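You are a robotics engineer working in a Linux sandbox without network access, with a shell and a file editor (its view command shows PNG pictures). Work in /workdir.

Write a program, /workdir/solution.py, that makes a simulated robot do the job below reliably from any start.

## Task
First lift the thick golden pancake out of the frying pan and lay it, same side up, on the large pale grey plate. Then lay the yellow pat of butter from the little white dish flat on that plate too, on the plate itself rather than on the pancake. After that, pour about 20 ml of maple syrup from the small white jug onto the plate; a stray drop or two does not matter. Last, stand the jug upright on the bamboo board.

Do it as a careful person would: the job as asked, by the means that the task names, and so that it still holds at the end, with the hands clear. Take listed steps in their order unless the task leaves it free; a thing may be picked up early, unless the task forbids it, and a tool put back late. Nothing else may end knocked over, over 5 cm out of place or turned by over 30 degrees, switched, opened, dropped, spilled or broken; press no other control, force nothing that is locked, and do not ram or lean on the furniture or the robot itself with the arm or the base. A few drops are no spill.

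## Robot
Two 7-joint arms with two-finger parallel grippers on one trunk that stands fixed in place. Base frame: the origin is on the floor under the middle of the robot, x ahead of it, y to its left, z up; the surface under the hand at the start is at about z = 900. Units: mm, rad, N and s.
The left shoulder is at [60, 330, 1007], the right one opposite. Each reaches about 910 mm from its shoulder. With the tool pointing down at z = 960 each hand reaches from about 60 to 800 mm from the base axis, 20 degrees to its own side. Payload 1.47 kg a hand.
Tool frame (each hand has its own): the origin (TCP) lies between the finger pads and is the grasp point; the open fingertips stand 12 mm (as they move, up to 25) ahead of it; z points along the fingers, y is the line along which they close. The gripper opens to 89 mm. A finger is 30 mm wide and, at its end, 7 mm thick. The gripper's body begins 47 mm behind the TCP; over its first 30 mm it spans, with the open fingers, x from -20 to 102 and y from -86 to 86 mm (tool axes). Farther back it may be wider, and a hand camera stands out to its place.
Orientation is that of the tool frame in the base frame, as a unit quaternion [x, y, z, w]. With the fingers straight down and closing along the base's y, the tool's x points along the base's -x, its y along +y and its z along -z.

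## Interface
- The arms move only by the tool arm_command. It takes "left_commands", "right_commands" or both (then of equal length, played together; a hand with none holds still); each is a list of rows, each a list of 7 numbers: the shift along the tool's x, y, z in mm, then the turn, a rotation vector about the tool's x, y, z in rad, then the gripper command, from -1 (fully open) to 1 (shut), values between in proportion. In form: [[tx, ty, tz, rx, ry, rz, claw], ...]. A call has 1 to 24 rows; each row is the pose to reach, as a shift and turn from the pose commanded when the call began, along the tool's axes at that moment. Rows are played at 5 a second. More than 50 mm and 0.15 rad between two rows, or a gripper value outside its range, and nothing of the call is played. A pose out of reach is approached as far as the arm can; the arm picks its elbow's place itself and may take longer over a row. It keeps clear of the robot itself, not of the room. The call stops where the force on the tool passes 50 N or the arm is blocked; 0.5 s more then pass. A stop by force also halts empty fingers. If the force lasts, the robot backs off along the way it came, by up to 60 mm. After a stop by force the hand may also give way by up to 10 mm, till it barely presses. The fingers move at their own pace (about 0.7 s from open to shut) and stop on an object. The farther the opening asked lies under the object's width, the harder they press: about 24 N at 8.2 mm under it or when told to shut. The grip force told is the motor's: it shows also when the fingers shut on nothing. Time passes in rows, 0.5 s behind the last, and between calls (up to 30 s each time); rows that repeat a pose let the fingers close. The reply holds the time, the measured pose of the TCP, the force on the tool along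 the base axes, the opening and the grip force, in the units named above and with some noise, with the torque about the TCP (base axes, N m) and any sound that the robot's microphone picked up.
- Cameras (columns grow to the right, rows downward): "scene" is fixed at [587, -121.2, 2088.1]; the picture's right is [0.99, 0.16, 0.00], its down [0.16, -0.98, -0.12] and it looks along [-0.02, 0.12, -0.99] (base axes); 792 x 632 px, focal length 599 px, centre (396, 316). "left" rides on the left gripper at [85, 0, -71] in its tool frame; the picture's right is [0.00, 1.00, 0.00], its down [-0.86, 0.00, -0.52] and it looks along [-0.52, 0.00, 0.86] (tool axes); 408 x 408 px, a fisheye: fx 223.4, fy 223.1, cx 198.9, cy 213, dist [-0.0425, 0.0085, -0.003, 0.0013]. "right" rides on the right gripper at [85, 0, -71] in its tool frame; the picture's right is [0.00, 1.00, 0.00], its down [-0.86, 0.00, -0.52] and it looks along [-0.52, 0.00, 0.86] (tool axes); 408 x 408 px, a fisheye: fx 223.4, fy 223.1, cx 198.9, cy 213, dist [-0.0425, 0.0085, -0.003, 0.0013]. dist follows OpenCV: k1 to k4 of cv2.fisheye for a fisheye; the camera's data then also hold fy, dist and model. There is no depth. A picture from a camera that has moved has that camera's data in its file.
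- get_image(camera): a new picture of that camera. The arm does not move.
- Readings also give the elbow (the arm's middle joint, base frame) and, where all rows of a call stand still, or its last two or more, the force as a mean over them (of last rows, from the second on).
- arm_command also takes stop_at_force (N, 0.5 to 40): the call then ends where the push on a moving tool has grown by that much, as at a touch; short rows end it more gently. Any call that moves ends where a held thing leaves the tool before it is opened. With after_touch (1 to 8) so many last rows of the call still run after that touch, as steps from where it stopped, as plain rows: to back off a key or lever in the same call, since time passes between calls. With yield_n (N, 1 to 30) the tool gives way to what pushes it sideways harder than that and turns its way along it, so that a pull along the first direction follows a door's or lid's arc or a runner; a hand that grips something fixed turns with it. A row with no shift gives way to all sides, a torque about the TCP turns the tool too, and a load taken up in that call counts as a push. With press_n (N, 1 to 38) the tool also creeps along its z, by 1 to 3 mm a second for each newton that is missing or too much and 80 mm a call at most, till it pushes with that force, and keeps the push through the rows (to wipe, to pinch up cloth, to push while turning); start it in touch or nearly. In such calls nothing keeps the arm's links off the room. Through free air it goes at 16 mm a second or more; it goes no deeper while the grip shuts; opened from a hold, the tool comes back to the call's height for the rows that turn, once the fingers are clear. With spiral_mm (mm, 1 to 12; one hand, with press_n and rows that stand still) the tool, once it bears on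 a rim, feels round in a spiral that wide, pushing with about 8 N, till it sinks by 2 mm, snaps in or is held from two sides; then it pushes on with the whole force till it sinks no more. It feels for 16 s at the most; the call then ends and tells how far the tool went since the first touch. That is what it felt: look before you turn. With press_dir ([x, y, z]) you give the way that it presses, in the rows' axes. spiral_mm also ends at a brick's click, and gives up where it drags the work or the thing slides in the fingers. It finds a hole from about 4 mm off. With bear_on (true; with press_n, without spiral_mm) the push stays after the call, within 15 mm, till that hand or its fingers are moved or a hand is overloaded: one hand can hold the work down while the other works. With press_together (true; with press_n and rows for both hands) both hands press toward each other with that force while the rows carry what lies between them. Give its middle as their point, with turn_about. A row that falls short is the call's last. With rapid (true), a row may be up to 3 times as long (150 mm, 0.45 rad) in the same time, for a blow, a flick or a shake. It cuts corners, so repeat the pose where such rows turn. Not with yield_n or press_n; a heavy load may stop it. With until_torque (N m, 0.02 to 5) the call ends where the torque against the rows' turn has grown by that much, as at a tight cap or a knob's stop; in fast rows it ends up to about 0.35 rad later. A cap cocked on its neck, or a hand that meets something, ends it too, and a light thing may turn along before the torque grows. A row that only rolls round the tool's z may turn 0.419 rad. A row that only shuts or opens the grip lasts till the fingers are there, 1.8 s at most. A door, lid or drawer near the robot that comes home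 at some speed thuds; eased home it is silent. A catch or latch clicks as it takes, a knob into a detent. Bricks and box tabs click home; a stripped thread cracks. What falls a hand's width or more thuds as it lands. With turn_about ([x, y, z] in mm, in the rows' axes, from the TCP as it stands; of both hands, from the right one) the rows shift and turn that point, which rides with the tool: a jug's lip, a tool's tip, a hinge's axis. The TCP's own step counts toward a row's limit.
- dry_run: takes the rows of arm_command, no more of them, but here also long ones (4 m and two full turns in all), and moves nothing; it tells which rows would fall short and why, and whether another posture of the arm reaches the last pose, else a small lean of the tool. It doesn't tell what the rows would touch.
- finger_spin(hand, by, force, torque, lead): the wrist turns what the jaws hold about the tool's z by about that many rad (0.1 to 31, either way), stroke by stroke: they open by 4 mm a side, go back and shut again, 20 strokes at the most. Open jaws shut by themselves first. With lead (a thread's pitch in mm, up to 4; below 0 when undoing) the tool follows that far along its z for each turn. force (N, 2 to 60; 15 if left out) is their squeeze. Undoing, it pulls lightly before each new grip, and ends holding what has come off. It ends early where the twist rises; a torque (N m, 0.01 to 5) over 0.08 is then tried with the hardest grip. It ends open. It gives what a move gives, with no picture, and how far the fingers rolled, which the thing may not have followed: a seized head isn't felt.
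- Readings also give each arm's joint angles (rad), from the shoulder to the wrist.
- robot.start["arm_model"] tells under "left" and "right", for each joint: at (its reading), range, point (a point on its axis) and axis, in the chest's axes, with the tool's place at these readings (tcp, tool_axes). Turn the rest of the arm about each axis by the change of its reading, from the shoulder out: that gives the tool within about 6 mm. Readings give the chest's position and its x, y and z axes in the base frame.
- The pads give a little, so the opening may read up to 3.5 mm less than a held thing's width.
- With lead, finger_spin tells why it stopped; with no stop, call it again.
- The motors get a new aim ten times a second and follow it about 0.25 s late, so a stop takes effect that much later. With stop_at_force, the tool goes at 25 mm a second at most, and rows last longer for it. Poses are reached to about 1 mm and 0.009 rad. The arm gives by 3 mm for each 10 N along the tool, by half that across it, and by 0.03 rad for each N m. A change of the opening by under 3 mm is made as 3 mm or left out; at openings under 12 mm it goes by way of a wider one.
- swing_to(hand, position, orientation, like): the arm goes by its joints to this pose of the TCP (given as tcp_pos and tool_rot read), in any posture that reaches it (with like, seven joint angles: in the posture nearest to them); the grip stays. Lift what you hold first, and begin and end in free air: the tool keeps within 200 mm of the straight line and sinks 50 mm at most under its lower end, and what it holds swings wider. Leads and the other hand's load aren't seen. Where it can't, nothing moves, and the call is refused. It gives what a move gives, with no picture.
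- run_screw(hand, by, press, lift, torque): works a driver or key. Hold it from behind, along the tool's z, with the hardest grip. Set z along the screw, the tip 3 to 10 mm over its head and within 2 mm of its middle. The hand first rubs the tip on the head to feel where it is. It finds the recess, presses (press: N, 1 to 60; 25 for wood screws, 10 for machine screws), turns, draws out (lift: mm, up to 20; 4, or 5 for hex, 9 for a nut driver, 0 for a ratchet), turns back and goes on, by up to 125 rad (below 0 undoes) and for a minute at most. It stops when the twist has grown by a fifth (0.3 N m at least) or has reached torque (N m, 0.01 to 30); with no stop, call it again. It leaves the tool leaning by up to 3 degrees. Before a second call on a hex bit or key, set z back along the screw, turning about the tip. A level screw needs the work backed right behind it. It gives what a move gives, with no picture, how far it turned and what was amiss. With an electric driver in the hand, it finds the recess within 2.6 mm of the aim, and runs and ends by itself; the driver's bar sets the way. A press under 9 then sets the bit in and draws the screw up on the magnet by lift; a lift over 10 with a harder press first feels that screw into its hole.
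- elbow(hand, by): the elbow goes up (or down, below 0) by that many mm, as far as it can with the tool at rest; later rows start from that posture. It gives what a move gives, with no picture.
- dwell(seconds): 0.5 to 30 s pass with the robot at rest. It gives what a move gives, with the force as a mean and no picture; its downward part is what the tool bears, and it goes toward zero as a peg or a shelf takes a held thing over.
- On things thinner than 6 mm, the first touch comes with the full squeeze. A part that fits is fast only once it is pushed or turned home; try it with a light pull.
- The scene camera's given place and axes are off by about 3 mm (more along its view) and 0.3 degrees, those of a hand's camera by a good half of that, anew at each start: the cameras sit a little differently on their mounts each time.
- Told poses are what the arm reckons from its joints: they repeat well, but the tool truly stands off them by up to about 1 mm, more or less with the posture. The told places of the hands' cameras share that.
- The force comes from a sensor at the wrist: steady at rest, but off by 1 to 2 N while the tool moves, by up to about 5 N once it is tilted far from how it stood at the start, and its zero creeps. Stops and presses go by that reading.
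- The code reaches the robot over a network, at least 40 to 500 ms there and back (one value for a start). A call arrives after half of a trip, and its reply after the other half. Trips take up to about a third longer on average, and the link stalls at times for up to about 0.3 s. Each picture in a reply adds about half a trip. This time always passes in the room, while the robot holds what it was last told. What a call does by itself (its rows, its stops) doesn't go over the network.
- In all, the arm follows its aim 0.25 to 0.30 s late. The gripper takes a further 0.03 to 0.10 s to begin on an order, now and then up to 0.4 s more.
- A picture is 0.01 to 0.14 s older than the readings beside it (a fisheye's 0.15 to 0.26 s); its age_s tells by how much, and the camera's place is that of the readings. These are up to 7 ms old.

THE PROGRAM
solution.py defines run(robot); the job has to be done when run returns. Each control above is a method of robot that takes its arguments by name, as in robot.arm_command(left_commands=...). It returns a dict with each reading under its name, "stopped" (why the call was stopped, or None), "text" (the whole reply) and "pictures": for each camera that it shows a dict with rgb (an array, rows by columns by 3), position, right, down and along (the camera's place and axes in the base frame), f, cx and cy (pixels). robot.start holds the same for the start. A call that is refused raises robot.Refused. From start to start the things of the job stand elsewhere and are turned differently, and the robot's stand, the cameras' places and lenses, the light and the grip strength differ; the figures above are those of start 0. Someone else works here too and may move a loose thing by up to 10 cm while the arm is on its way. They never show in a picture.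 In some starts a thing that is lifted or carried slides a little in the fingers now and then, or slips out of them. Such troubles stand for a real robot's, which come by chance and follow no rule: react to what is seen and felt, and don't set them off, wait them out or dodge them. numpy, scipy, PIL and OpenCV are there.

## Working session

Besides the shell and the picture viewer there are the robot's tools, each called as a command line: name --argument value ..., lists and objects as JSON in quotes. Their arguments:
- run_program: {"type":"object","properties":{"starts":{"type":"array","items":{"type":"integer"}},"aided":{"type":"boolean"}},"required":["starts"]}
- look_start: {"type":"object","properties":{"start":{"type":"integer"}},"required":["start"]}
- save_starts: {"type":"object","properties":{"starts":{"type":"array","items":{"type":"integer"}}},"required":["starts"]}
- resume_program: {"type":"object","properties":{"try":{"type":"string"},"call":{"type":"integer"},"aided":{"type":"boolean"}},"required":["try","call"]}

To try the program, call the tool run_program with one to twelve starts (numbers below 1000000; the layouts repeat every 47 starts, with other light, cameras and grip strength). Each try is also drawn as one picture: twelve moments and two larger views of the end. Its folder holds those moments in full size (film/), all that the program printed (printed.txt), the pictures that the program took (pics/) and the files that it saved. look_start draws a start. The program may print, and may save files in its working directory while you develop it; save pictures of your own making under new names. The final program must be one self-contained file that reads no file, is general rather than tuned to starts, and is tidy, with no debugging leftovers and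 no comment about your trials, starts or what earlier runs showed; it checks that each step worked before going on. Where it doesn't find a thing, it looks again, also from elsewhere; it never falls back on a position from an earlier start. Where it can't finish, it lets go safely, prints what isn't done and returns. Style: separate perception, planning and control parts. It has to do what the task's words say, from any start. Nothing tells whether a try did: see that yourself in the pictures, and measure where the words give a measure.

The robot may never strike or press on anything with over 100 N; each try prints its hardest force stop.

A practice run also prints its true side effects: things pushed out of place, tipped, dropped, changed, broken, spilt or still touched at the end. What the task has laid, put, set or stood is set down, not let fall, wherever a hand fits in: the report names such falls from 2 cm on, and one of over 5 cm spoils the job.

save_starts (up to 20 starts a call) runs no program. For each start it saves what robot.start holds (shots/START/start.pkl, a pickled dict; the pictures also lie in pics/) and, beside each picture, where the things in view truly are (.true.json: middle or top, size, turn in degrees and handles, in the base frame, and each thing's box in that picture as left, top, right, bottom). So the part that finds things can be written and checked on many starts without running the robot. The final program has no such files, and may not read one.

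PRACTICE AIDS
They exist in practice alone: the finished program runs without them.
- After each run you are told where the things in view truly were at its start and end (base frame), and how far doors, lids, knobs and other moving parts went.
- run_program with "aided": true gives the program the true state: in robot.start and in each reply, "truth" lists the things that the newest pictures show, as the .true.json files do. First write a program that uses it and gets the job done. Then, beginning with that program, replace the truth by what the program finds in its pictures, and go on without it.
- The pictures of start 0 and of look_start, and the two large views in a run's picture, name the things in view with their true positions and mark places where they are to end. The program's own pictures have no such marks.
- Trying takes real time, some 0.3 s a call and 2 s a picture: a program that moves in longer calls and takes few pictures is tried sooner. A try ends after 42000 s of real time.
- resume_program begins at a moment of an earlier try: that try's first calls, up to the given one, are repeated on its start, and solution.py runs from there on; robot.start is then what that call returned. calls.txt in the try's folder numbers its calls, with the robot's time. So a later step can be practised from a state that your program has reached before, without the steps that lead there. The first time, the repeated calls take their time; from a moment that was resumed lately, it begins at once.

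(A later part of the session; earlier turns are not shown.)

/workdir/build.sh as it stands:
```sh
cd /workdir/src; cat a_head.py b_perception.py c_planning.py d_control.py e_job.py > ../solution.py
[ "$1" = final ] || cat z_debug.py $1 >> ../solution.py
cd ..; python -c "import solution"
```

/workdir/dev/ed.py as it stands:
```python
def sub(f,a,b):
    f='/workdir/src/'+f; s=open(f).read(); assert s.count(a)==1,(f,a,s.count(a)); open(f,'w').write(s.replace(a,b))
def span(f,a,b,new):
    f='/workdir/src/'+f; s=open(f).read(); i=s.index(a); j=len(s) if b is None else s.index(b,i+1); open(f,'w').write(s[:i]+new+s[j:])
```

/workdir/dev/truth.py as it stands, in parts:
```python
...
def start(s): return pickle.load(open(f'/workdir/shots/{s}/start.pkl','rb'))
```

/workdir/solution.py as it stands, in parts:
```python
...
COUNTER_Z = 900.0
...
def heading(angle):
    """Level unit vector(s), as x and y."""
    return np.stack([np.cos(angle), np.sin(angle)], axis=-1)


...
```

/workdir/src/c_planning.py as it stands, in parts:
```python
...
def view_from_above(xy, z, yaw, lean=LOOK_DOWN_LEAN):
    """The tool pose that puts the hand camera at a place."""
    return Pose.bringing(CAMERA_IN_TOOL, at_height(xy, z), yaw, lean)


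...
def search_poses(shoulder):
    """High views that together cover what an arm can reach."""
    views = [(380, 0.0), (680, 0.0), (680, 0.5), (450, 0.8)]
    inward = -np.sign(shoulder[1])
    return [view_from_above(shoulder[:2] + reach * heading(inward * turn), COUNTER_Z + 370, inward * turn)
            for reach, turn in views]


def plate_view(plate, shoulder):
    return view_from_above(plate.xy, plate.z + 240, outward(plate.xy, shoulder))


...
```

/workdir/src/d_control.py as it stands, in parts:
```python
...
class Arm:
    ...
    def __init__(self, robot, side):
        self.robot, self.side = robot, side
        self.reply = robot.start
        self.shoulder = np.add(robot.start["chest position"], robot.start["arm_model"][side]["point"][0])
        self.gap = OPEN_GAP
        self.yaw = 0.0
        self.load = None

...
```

run_program --starts '[48,52,56,60,64,68,72,74,79,105]'

```text
start 48: the program ran to its end; ended at 168 s after 109 calls; force stops 0; side effects: none; picture: runs/045_start48/film.png
truly, at the start (base frame, mm): golden pancake middle [799.0, 359.0, 960.0]; serving plate middle [440.0, 150.0, 912.0], turned -90.0 degrees; butter pat middle [420.0, 350.0, 914.0]; syrup jug middle [420.0, -37.0, 940.0], turned -50.0 degrees; bamboo board top [712.0, -160.0, 918.0], turned -90.0 degrees; butter dish middle [420.0, 350.0, 910.0], turned -90.0 degrees
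truly, at the end (base frame, mm): golden pancake middle [482.0, 167.0, 922.0]; serving plate middle [440.0, 150.0, 912.0], turned -90.0 degrees; butter pat middle [398.0, 190.0, 912.0]; syrup jug middle [694.0, -130.0, 958.0], turned -162.0 degrees; bamboo board top [712.0, -160.0, 918.0], turned -90.0 degrees; butter dish middle [420.0, 350.0, 910.0], turned -90.0 degrees; oven mode dial middle [287.0, 655.0, 806.0], turned to 0.0 degrees (shut 0.0, open 270.0); back left knob middle [627.0, 525.0, 916.0], turned to 0.0 degrees (shut 0.0, open 160.0); oven temperature dial middle [287.0, 315.0, 806.0], turned to 0.0 degrees (shut 0.0, open 260.0); small dark pancake middle [642.0, -528.0, 929.0]; back right knob middle [627.0, 445.0, 916.0], turned to 0.0 degrees (shut 0.0, open 160.0); front left knob middle [627.0, 605.0, 916.0], turned to 0.0 degrees (shut 0.0, open 160.0)
truly, parts that move: oven mode dial turns from 0 (shut) to 270 (open) degrees: 0 at the start, 0 to 0 on the way, 0 at the end; back left knob turns from 0 (shut) to 160 (open) degrees: 0 at the start, 0 to 0 on the way, 0 at the end; oven temperature dial turns from 0 (shut) to 260 (open) degrees: 0 at the start, 0 to 0 on the way, 0 at the end; back right knob turns from 0 (shut) to 160 (open) degrees: 0 at the start, 0 to 0 on the way, 0 at the end; front left knob turns from 0 (shut) to 160 (open) degrees: 0 at the start, 0 to 0 on the way, 0 at the end; front right knob turns from 0 (shut) to 160 (open) degrees: 0 at the start, 0 to 0 on the way, 0 at the end; top kitchen unit drawer slides from 0 (shut) to 475 (open) mm: 0 at the start, 0 to 0 on the way, 0 at the end; second kitchen unit drawer slides from 0 (shut) to 475 (open) mm: 0 at the start, 0 to 0 on the way, 0 at the end
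Poured about 20 ml of syrup.
All done.

start 52: the program ran to its end; ended at 160 s after 109 calls; force stops 0; side effects: none; picture: runs/045_start52/film.png
truly, at the start (base frame, mm): golden pancake middle [749.0, 409.0, 960.0]; serving plate middle [374.0, 106.0, 912.0], turned 0.0 degrees; butter pat middle [370.0, 400.0, 914.0]; syrup jug middle [338.0, -198.0, 940.0], turned -108.0 degrees; bamboo board top [662.0, -110.0, 918.0], turned -90.0 degrees; bamboo board middle [662.0, -110.0, 909.0], turned -90.0 degrees; fork middle [650.0, -152.0, 929.0], turned -2.0 degrees; spoon middle [650.0, -195.0, 927.0], turned 1.0 degrees; butter dish middle [370.0, 400.0, 910.0], turned -90.0 degrees; top kitchen unit drawer middle [497.0, -42.0, 778.0], slid to 0.0 (shut 0.0, open 475.0)
truly, at the end (base frame, mm): golden pancake middle [417.0, 123.0, 922.0]; serving plate middle [374.0, 106.0, 912.0], turned 0.0 degrees; butter pat middle [334.0, 145.0, 912.0]; syrup jug middle [657.0, -56.0, 958.0], turned -156.0 degrees; bamboo board top [662.0, -110.0, 918.0], turned -90.0 degrees; butter dish middle [370.0, 400.0, 910.0], turned -90.0 degrees; back right knob middle [577.0, 495.0, 916.0], turned to 0.0 degrees (shut 0.0, open 160.0); small dark pancake middle [592.0, -478.0, 929.0]; back left knob middle [577.0, 575.0, 916.0], turned to 0.0 degrees (shut 0.0, open 160.0); front right knob middle [577.0, 415.0, 916.0], turned to 0.0 degrees (shut 0.0, open 160.0); oven temperature dial middle [237.0, 365.0, 806.0], turned to 0.0 degrees (shut 0.0, open 260.0)
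truly, parts that move: top kitchen unit drawer slides from 0 (shut) to 475 (open) mm: 0 at the start, 0 to 0 on the way, 0 at the end; back right knob turns from 0 (shut) to 160 (open) degrees: 0 at the start, 0 to 0 on the way, 0 at the end; back left knob turns from 0 (shut) to 160 (open) degrees: 0 at the start, 0 to 0 on the way, 0 at the end; front right knob turns from 0 (shut) to 160 (open) degrees: 0 at the start, 0 to 0 on the way, 0 at the end; oven temperature dial turns from 0 (shut) to 260 (open) degrees: 0 at the start, 0 to 0 on the way, 0 at the end; front left knob turns from 0 (shut) to 160 (open) degrees: 0 at the start, 0 to 0 on the way, 0 at the end; oven mode dial turns from 0 (shut) to 270 (open) degrees: 0 at the start, 0 to 0 on the way, 0 at the end
Poured about 20 ml of syrup.
All done.

start 56: the program ran to its end; ended at 177 s after 110 calls; force stops 0; side effects: none; picture: runs/045_start56/film.png
truly, at the start (base frame, mm): golden pancake middle [749.0, 359.0, 960.0]; serving plate middle [355.0, 84.0, 912.0], turned 89.0 degrees; butter pat middle [370.0, 350.0, 914.0]; syrup jug middle [384.0, -163.0, 940.0], turned 52.0 degrees; bamboo board top [662.0, -160.0, 918.0], turned -90.0 degrees; butter dish middle [370.0, 350.0, 910.0], turned -90.0 degrees; front right knob middle [577.0, 365.0, 916.0], turned to 0.0 degrees (shut 0.0, open 160.0); oven temperature dial middle [237.0, 315.0, 806.0], turned to 0.0 degrees (shut 0.0, open 260.0); back right knob middle [577.0, 445.0, 916.0], turned to 0.0 degrees (shut 0.0, open 160.0)
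truly, at the end (base frame, mm): golden pancake middle [397.0, 101.0, 922.0]; serving plate middle [355.0, 84.0, 912.0], turned 89.0 degrees; butter pat middle [314.0, 122.0, 912.0]; syrup jug middle [640.0, -129.0, 958.0], turned -161.0 degrees; bamboo board top [662.0, -160.0, 918.0], turned -90.0 degrees; butter dish middle [370.0, 350.0, 910.0], turned -90.0 degrees; back left knob middle [577.0, 525.0, 916.0], turned to 0.0 degrees (shut 0.0, open 160.0); small dark pancake middle [592.0, -528.0, 929.0]; back right knob middle [577.0, 445.0, 916.0], turned to 0.0 degrees (shut 0.0, open 160.0); front left knob middle [577.0, 605.0, 916.0], turned to 0.0 degrees (shut 0.0, open 160.0); front right knob middle [577.0, 365.0, 916.0], turned to 0.0 degrees (shut 0.0, open 160.0)
truly, parts that move: front right knob turns from 0 (shut) to 160 (open) degrees: 0 at the start, 0 to 0 on the way, 0 at the end; oven temperature dial turns from 0 (shut) to 260 (open) degrees: 0 at the start, 0 to 0 on the way, 0 at the end; back right knob turns from 0 (shut) to 160 (open) degrees: 0 at the start, 0 to 0 on the way, 0 at the end; back left knob turns from 0 (shut) to 160 (open) degrees: 0 at the start, 0 to 0 on the way, 0 at the end; front left knob turns from 0 (shut) to 160 (open) degrees: 0 at the start, 0 to 0 on the way, 0 at the end; oven mode dial turns from 0 (shut) to 270 (open) degrees: 0 at the start, 0 to 0 on the way, 0 at the end; top kitchen unit drawer slides from 0 (shut) to 475 (open) mm: 0 at the start, 0 to 0 on the way, 0 at the end; second kitchen unit drawer slides from 0 (shut) to 475 (open) mm: 0 at the start, 0 to 0 on the way, 0 at the end
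Poured about 19 ml of syrup.
All done.

start 60: the program ran to its end; ended at 206 s after 119 calls; force stops 0; side effects: none; picture: runs/045_start60/film.png
truly, at the start (base frame, mm): golden pancake middle [749.0, 409.0, 960.0]; serving plate middle [390.0, 200.0, 912.0], turned -90.0 degrees; butter pat middle [370.0, 400.0, 914.0]; syrup jug middle [323.0, 9.0, 940.0], turned -12.0 degrees; bamboo board top [662.0, -110.0, 918.0], turned -90.0 degrees; butter dish middle [370.0, 400.0, 910.0], turned -90.0 degrees
truly, at the end (base frame, mm): golden pancake middle [433.0, 220.0, 923.0]; serving plate middle [390.0, 200.0, 912.0], turned -90.0 degrees; butter pat middle [345.0, 235.0, 912.0]; syrup jug middle [668.0, -77.0, 958.0], turned -156.0 degrees; bamboo board top [662.0, -110.0, 918.0], turned -90.0 degrees; butter dish middle [370.0, 400.0, 910.0], turned -90.0 degrees; back right knob middle [577.0, 495.0, 916.0], turned to 0.0 degrees (shut 0.0, open 160.0); small dark pancake middle [592.0, -478.0, 929.0]; back left knob middle [577.0, 575.0, 916.0], turned to 0.0 degrees (shut 0.0, open 160.0); front right knob middle [577.0, 415.0, 916.0], turned to 0.0 degrees (shut 0.0, open 160.0); oven temperature dial middle [237.0, 365.0, 806.0], turned to 0.0 degrees (shut 0.0, open 260.0); front left knob middle [577.0, 655.0, 916.0], turned to 0.0 degrees (shut 0.0, open 160.0); cooling rack middle [650.0, -475.0, 908.0], turned -88.0 degrees
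truly, parts that move: back right knob turns from 0 (shut) to 160 (open) degrees: 0 at the start, 0 to 0 on the way, 0 at the end; back left knob turns from 0 (shut) to 160 (open) degrees: 0 at the start, 0 to 0 on the way, 0 at the end; front right knob turns from 0 (shut) to 160 (open) degrees: 0 at the start, 0 to 0 on the way, 0 at the end; oven temperature dial turns from 0 (shut) to 260 (open) degrees: 0 at the start, 0 to 0 on the way, 0 at the end; front left knob turns from 0 (shut) to 160 (open) degrees: 0 at the start, 0 to 0 on the way, 0 at the end; oven mode dial turns from 0 (shut) to 270 (open) degrees: 0 at the start, 0 to 0 on the way, 0 at the end; top kitchen unit drawer slides from 0 (shut) to 475 (open) mm: 0 at the start, 0 to 0 on the way, 0 at the end; second kitchen unit drawer slides from 0 (shut) to 475 (open) mm: 0 at the start, 0 to 0 on the way, 0 at the end
Poured about 21 ml of syrup.
All done.

start 64: the program ran to its end; ended at 179 s after 115 calls; force stops 0; side effects: none; picture: runs/045_start64/film.png
truly, at the start (base frame, mm): golden pancake middle [749.0, 359.0, 960.0]; serving plate middle [358.0, 144.0, 912.0], turned 78.0 degrees; butter pat middle [370.0, 350.0, 914.0]; syrup jug middle [300.0, -183.0, 940.0], turned -145.0 degrees; bamboo board top [662.0, -160.0, 918.0], turned -90.0 degrees; butter dish middle [370.0, 350.0, 910.0], turned -90.0 degrees; oven temperature dial middle [237.0, 315.0, 806.0], turned to 0.0 degrees (shut 0.0, open 260.0); front right knob middle [577.0, 365.0, 916.0], turned to 0.0 degrees (shut 0.0, open 160.0); back right knob middle [577.0, 445.0, 916.0], turned to 0.0 degrees (shut 0.0, open 160.0)
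truly, at the end (base frame, mm): golden pancake middle [401.0, 162.0, 922.0]; serving plate middle [358.0, 144.0, 912.0], turned 78.0 degrees; butter pat middle [314.0, 184.0, 912.0]; syrup jug middle [636.0, -132.0, 958.0], turned -169.0 degrees; bamboo board top [662.0, -160.0, 918.0], turned -90.0 degrees; butter dish middle [370.0, 350.0, 910.0], turned -90.0 degrees; back left knob middle [577.0, 525.0, 916.0], turned to 0.0 degrees (shut 0.0, open 160.0); small dark pancake middle [592.0, -528.0, 929.0]; back right knob middle [577.0, 445.0, 916.0], turned to 0.0 degrees (shut 0.0, open 160.0); front left knob middle [577.0, 605.0, 916.0], turned to 0.0 degrees (shut 0.0, open 160.0); front right knob middle [577.0, 365.0, 916.0], turned to 0.0 degrees (shut 0.0, open 160.0)
truly, parts that move: oven temperature dial turns from 0 (shut) to 260 (open) degrees: 0 at the start, 0 to 0 on the way, 0 at the end; front right knob turns from 0 (shut) to 160 (open) degrees: 0 at the start, 0 to 0 on the way, 0 at the end; back right knob turns from 0 (shut) to 160 (open) degrees: 0 at the start, 0 to 0 on the way, 0 at the end; back left knob turns from 0 (shut) to 160 (open) degrees: 0 at the start, 0 to 0 on the way, 0 at the end; front left knob turns from 0 (shut) to 160 (open) degrees: 0 at the start, 0 to 0 on the way, 0 at the end; oven mode dial turns from 0 (shut) to 270 (open) degrees: 0 at the start, 0 to 0 on the way, 0 at the end; top kitchen unit drawer slides from 0 (shut) to 475 (open) mm: 0 at the start, 0 to 0 on the way, 0 at the end; second kitchen unit drawer slides from 0 (shut) to 475 (open) mm: 0 at the start, 0 to 0 on the way, 0 at the end
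Poured about 20 ml of syrup.
All done.

start 68: the program ran to its end; ended at 182 s after 118 calls; force stops 0; side effects: none; picture: runs/045_start68/film.png
truly, at the start (base frame, mm): golden pancake middle [749.0, 409.0, 960.0]; serving plate middle [359.0, 177.0, 912.0], turned -8.0 degrees; butter pat middle [370.0, 400.0, 914.0]; syrup jug middle [360.0, -214.0, 940.0], turned 174.0 degrees; bamboo board top [662.0, -110.0, 918.0], turned -90.0 degrees; butter dish middle [370.0, 400.0, 910.0], turned -90.0 degrees
truly, at the end (base frame, mm): golden pancake middle [404.0, 197.0, 923.0]; serving plate middle [359.0, 177.0, 912.0], turned -8.0 degrees; butter pat middle [313.0, 217.0, 912.0]; syrup jug middle [642.0, -81.0, 958.0], turned -162.0 degrees; bamboo board top [662.0, -110.0, 918.0], turned -90.0 degrees; butter dish middle [370.0, 400.0, 910.0], turned -90.0 degrees; back right knob middle [577.0, 495.0, 916.0], turned to 0.0 degrees (shut 0.0, open 160.0); small dark pancake middle [592.0, -478.0, 929.0]; back left knob middle [577.0, 575.0, 916.0], turned to 0.0 degrees (shut 0.0, open 160.0); front right knob middle [577.0, 415.0, 916.0], turned to 0.0 degrees (shut 0.0, open 160.0); front left knob middle [577.0, 655.0, 916.0], turned to 0.0 degrees (shut 0.0, open 160.0)
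truly, parts that move: back right knob turns from 0 (shut) to 160 (open) degrees: 0 at the start, 0 to 0 on the way, 0 at the end; back left knob turns from 0 (shut) to 160 (open) degrees: 0 at the start, 0 to 0 on the way, 0 at the end; front right knob turns from 0 (shut) to 160 (open) degrees: 0 at the start, 0 to 0 on the way, 0 at the end; oven temperature dial turns from 0 (shut) to 260 (open) degrees: 0 at the start, 0 to 0 on the way, 0 at the end; front left knob turns from 0 (shut) to 160 (open) degrees: 0 at the start, 0 to 0 on the way, 0 at the end; oven mode dial turns from 0 (shut) to 270 (open) degrees: 0 at the start, 0 to 0 on the way, 0 at the end; top kitchen unit drawer slides from 0 (shut) to 475 (open) mm: 0 at the start, 0 to 0 on the way, 0 at the end; second kitchen unit drawer slides from 0 (shut) to 475 (open) mm: 0 at the start, 0 to 0 on the way, 0 at the end
Poured about 20 ml of syrup.
All done.

start 72: the program ran to its end; ended at 168 s after 110 calls; force stops 0; side effects: none; picture: runs/045_start72/film.png
truly, at the start (base frame, mm): golden pancake middle [799.0, 359.0, 960.0]; serving plate middle [440.0, 150.0, 912.0], turned -90.0 degrees; butter pat middle [420.0, 350.0, 914.0]; syrup jug middle [499.0, -152.0, 940.0], turned 29.0 degrees; bamboo board top [712.0, -160.0, 918.0], turned -90.0 degrees; butter dish middle [420.0, 350.0, 910.0], turned -90.0 degrees
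truly, at the end (base frame, mm): golden pancake middle [484.0, 166.0, 922.0]; serving plate middle [440.0, 150.0, 912.0], turned -90.0 degrees; butter pat middle [401.0, 192.0, 912.0]; syrup jug middle [702.0, -130.0, 958.0], turned -174.0 degrees; bamboo board top [712.0, -160.0, 918.0], turned -90.0 degrees; butter dish middle [420.0, 350.0, 910.0], turned -90.0 degrees; back left knob middle [627.0, 525.0, 916.0], turned to 0.0 degrees (shut 0.0, open 160.0); oven temperature dial middle [287.0, 315.0, 806.0], turned to 0.0 degrees (shut 0.0, open 260.0); back right knob middle [627.0, 445.0, 916.0], turned to 0.0 degrees (shut 0.0, open 160.0); small dark pancake middle [642.0, -528.0, 929.0]; front left knob middle [627.0, 605.0, 916.0], turned to 0.0 degrees (shut 0.0, open 160.0)
truly, parts that move: oven mode dial turns from 0 (shut) to 270 (open) degrees: 0 at the start, 0 to 0 on the way, 0 at the end; back left knob turns from 0 (shut) to 160 (open) degrees: 0 at the start, 0 to 0 on the way, 0 at the end; oven temperature dial turns from 0 (shut) to 260 (open) degrees: 0 at the start, 0 to 0 on the way, 0 at the end; back right knob turns from 0 (shut) to 160 (open) degrees: 0 at the start, 0 to 0 on the way, 0 at the end; front left knob turns from 0 (shut) to 160 (open) degrees: 0 at the start, 0 to 0 on the way, 0 at the end; front right knob turns from 0 (shut) to 160 (open) degrees: 0 at the start, 0 to 0 on the way, 0 at the end; top kitchen unit drawer slides from 0 (shut) to 475 (open) mm: 0 at the start, 0 to 0 on the way, 0 at the end; second kitchen unit drawer slides from 0 (shut) to 475 (open) mm: 0 at the start, 0 to 0 on the way, 0 at the end
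Poured about 21 ml of syrup.
All done.

start 74: the program ran to its end; ended at 207 s after 118 calls; force stops 0; side effects: none; picture: runs/045_start74/film.png
truly, at the start (base frame, mm): golden pancake middle [799.0, 309.0, 960.0]; serving plate middle [440.0, 100.0, 912.0], turned -90.0 degrees; butter pat middle [420.0, 300.0, 914.0]; syrup jug middle [385.0, -125.0, 940.0], turned -24.0 degrees; bamboo board top [712.0, -210.0, 918.0], turned -90.0 degrees; butter dish middle [420.0, 300.0, 910.0], turned -90.0 degrees; top kitchen unit drawer middle [547.0, -142.0, 778.0], slid to 0.0 (shut 0.0, open 475.0); bamboo board middle [712.0, -210.0, 909.0], turned -90.0 degrees; fork middle [700.0, -252.0, 929.0], turned -2.0 degrees
truly, at the end (base frame, mm): golden pancake middle [483.0, 117.0, 922.0]; serving plate middle [440.0, 100.0, 912.0], turned -90.0 degrees; butter pat middle [397.0, 141.0, 912.0]; syrup jug middle [699.0, -181.0, 958.0], turned -166.0 degrees; bamboo board top [712.0, -210.0, 918.0], turned -90.0 degrees; butter dish middle [420.0, 300.0, 910.0], turned -90.0 degrees; back left knob middle [627.0, 475.0, 916.0], turned to 0.0 degrees (shut 0.0, open 160.0); front left knob middle [627.0, 555.0, 916.0], turned to 0.0 degrees (shut 0.0, open 160.0); small dark pancake middle [642.0, -578.0, 929.0]; back right knob middle [627.0, 395.0, 916.0], turned to 0.0 degrees (shut 0.0, open 160.0)
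truly, parts that move: top kitchen unit drawer slides from 0 (shut) to 475 (open) mm: 0 at the start, 0 to 0 on the way, 0 at the end; oven mode dial turns from 0 (shut) to 270 (open) degrees: 0 at the start, 0 to 0 on the way, 0 at the end; back left knob turns from 0 (shut) to 160 (open) degrees: 0 at the start, 0 to 0 on the way, 0 at the end; front left knob turns from 0 (shut) to 160 (open) degrees: 0 at the start, 0 to 0 on the way, 0 at the end; back right knob turns from 0 (shut) to 160 (open) degrees: 0 at the start, 0 to 0 on the way, 0 at the end; oven temperature dial turns from 0 (shut) to 260 (open) degrees: 0 at the start, 0 to 0 on the way, 0 at the end; front right knob turns from 0 (shut) to 160 (open) degrees: 0 at the start, 0 to 0 on the way, 0 at the end; second kitchen unit drawer slides from 0 (shut) to 475 (open) mm: 0 at the start, 0 to 0 on the way, 0 at the end
Poured about 20 ml of syrup.
All done.

start 79: the program ran to its end; ended at 175 s after 115 calls; force stops 0; side effects: none; picture: runs/045_start79/film.png
truly, at the start (base frame, mm): golden pancake middle [749.0, 409.0, 960.0]; serving plate middle [390.0, 200.0, 912.0], turned -90.0 degrees; butter pat middle [370.0, 400.0, 914.0]; syrup jug middle [376.0, 28.0, 940.0], turned -165.0 degrees; bamboo board top [662.0, -110.0, 918.0], turned -90.0 degrees; butter dish middle [370.0, 400.0, 910.0], turned -90.0 degrees; bamboo board middle [662.0, -110.0, 909.0], turned -90.0 degrees; fork middle [650.0, -152.0, 929.0], turned -2.0 degrees; oven temperature dial middle [237.0, 365.0, 806.0], turned to 0.0 degrees (shut 0.0, open 260.0); top kitchen unit drawer middle [497.0, -42.0, 778.0], slid to 0.0 (shut 0.0, open 475.0); spoon middle [650.0, -195.0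, 927.0], turned 1.0 degrees; front right knob middle [577.0, 415.0, 916.0], turned to 0.0 degrees (shut 0.0, open 160.0)
truly, at the end (base frame, mm): golden pancake middle [434.0, 216.0, 923.0]; serving plate middle [390.0, 200.0, 912.0], turned -90.0 degrees; butter pat middle [348.0, 242.0, 912.0]; syrup jug middle [642.0, -81.0, 958.0], turned -156.0 degrees; bamboo board top [662.0, -110.0, 918.0], turned -90.0 degrees; butter dish middle [370.0, 400.0, 910.0], turned -90.0 degrees; back right knob middle [577.0, 495.0, 916.0], turned to 0.0 degrees (shut 0.0, open 160.0); small dark pancake middle [592.0, -478.0, 929.0]; back left knob middle [577.0, 575.0, 916.0], turned to 0.0 degrees (shut 0.0, open 160.0); front right knob middle [577.0, 415.0, 916.0], turned to 0.0 degrees (shut 0.0, open 160.0); oven temperature dial middle [237.0, 365.0, 806.0], turned to 0.0 degrees (shut 0.0, open 260.0); front left knob middle [577.0, 655.0, 916.0], turned to 0.0 degrees (shut 0.0, open 160.0)
truly, parts that move: oven temperature dial turns from 0 (shut) to 260 (open) degrees: 0 at the start, 0 to 0 on the way, 0 at the end; top kitchen unit drawer slides from 0 (shut) to 475 (open) mm: 0 at the start, 0 to 0 on the way, 0 at the end; front right knob turns from 0 (shut) to 160 (open) degrees: 0 at the start, 0 to 0 on the way, 0 at the end; back right knob turns from 0 (shut) to 160 (open) degrees: 0 at the start, 0 to 0 on the way, 0 at the end; back left knob turns from 0 (shut) to 160 (open) degrees: 0 at the start, 0 to 0 on the way, 0 at the end; front left knob turns from 0 (shut) to 160 (open) degrees: 0 at the start, 0 to 0 on the way, 0 at the end; oven mode dial turns from 0 (shut) to 270 (open) degrees: 0 at the start, 0 to 0 on the way, 0 at the end
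Poured about 20 ml of syrup.
All done.

start 105: the program ran to its end; ended at 199 s after 130 calls; force stops 0; side effects: none; picture: runs/045_start105/film.png
truly, at the start (base frame, mm): golden pancake middle [849.0, 359.0, 960.0]; serving plate middle [481.0, 95.0, 912.0], turned 91.0 degrees; butter pat middle [470.0, 350.0, 914.0]; syrup jug middle [531.0, -207.0, 940.0], turned -165.0 degrees; bamboo board top [762.0, -160.0, 918.0], turned -90.0 degrees; butter dish middle [470.0, 350.0, 910.0], turned -90.0 degrees
truly, at the end (base frame, mm): golden pancake middle [521.0, 112.0, 923.0]; serving plate middle [481.0, 95.0, 912.0], turned 91.0 degrees; butter pat middle [430.0, 117.0, 912.0]; syrup jug middle [749.0, -126.0, 958.0], turned -170.0 degrees; bamboo board top [762.0, -160.0, 918.0], turned -90.0 degrees; butter dish middle [470.0, 350.0, 910.0], turned -90.0 degrees; oven mode dial middle [337.0, 655.0, 806.0], turned to 0.0 degrees (shut 0.0, open 270.0); oven temperature dial middle [337.0, 315.0, 806.0], turned to 0.0 degrees (shut 0.0, open 260.0)
truly, parts that move: oven mode dial turns from 0 (shut) to 270 (open) degrees: 0 at the start, 0 to 0 on the way, 0 at the end; oven temperature dial turns from 0 (shut) to 260 (open) degrees: 0 at the start, 0 to 0 on the way, 0 at the end; front right knob turns from 0 (shut) to 160 (open) degrees: 0 at the start, 0 to 0 on the way, 0 at the end; top kitchen unit drawer slides from 0 (shut) to 475 (open) mm: 0 at the start, 0 to 0 on the way, 0 at the end; back right knob turns from 0 (shut) to 160 (open) degrees: 0 at the start, 0 to 0 on the way, 0 at the end; back left knob turns from 0 (shut) to 160 (open) degrees: 0 at the start, 0 to 0 on the way, 0 at the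 end; front left knob turns from 0 (shut) to 160 (open) degrees: 0 at the start, 0 to 0 on the way, 0 at the end; second kitchen unit drawer slides from 0 (shut) to 475 (open) mm: 0 at the start, 0 to 0 on the way, 0 at the end
Could not pour the syrup at this attempt: the load slipped
Poured about 20 ml of syrup.
All done.
```

View /workdir/runs/045_start105/film.png

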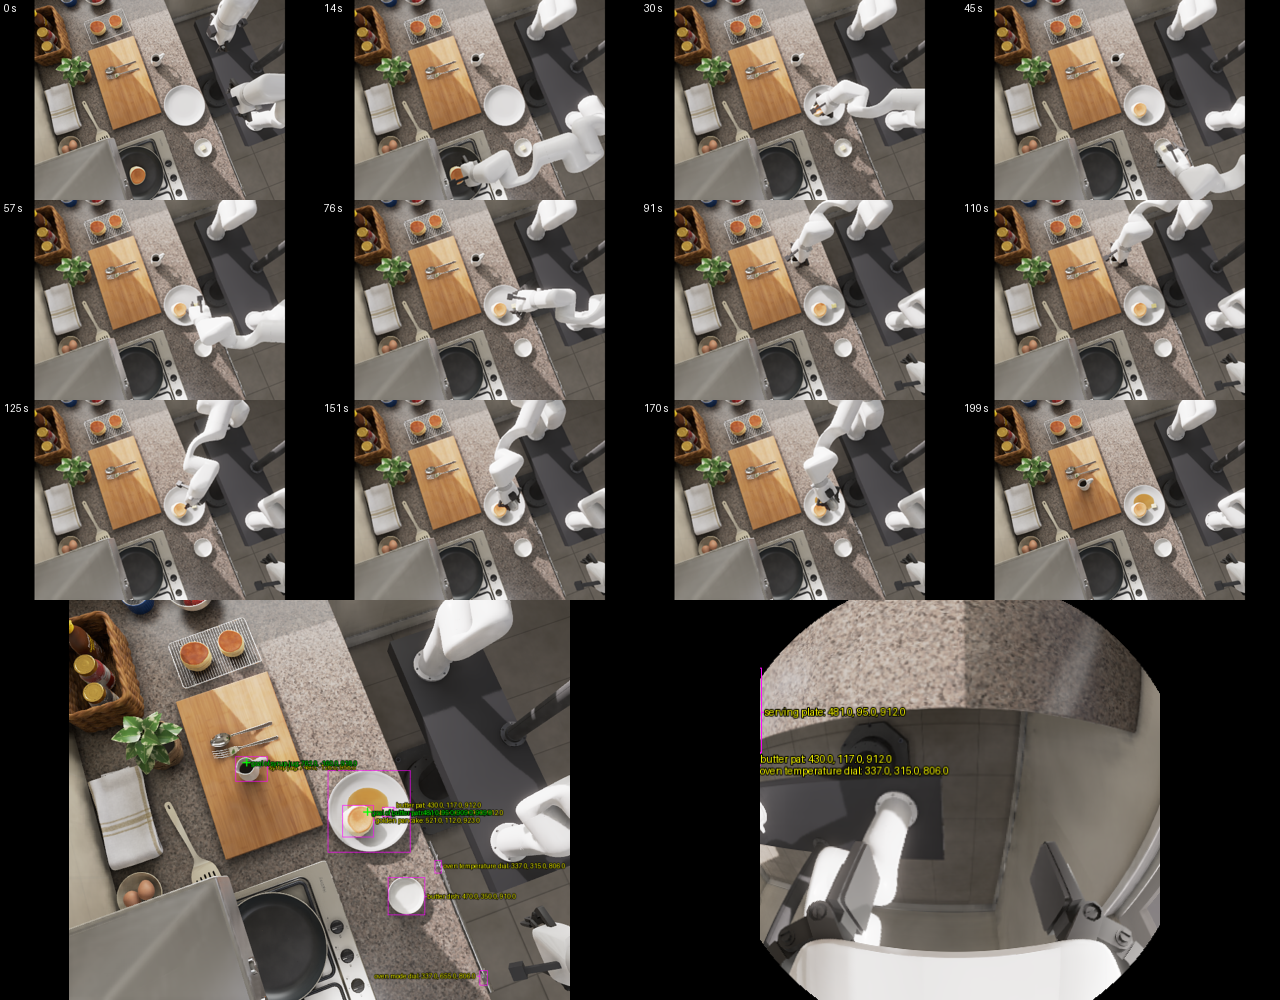

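```bash
cd /workdir; sed -n '551p;730p' solution.py; cat > /tmp/e4.py <<'EOF'
import sys; sys.path.insert(0,'/workdir/dev')
from ed import *
span('c_planning.py','''    views = [(380, 0.0)''','''def plate_view''','''    inward = -np.sign(shoulder[1])
    views = [(380, 0.0), (680, 0.0), (680, 0.5 * inward), (450, 0.8 * inward)]
    return [view_from_above(shoulder[:2] + reach * heading(yaw), COUNTER_Z + 370, yaw)
            for reach, yaw in views]


''')
sub('d_control.py','''        self.shoulder = np.add(robot.start["chest position"], robot.start["arm_model"][side]["point"][0])''','''        self.shoulder = np.add(robot.start["chest position"],
                               robot.start["arm_model"][side]["point"][0])''')
EOF
python /tmp/e4.py; bash build.sh final; cp solution.py /tmp/sol_046.py; grep -n -i 'left the tool\|slip' runs/045_start105/calls.txt | cut -c1-200; ls runs/045_start105 runs/045_start105/film
```

```text
    return [view_from_above(shoulder[:2] + reach * heading(inward * turn), COUNTER_Z + 370, inward * turn)
        self.shoulder = np.add(robot.start["chest position"], robot.start["arm_model"][side]["point"][0])
runs/045_start105:
calls.txt
film
film.png
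pics
printed.txt
solution.py

runs/045_start105/film:
00_0s.png
01_14s.png
02_30s.png
03_45s.png
04_57s.png
05_76s.png
06_91s.png
07_110s.png
08_125s.png
09_151s.png
10_170s.png
11_199s.png
```

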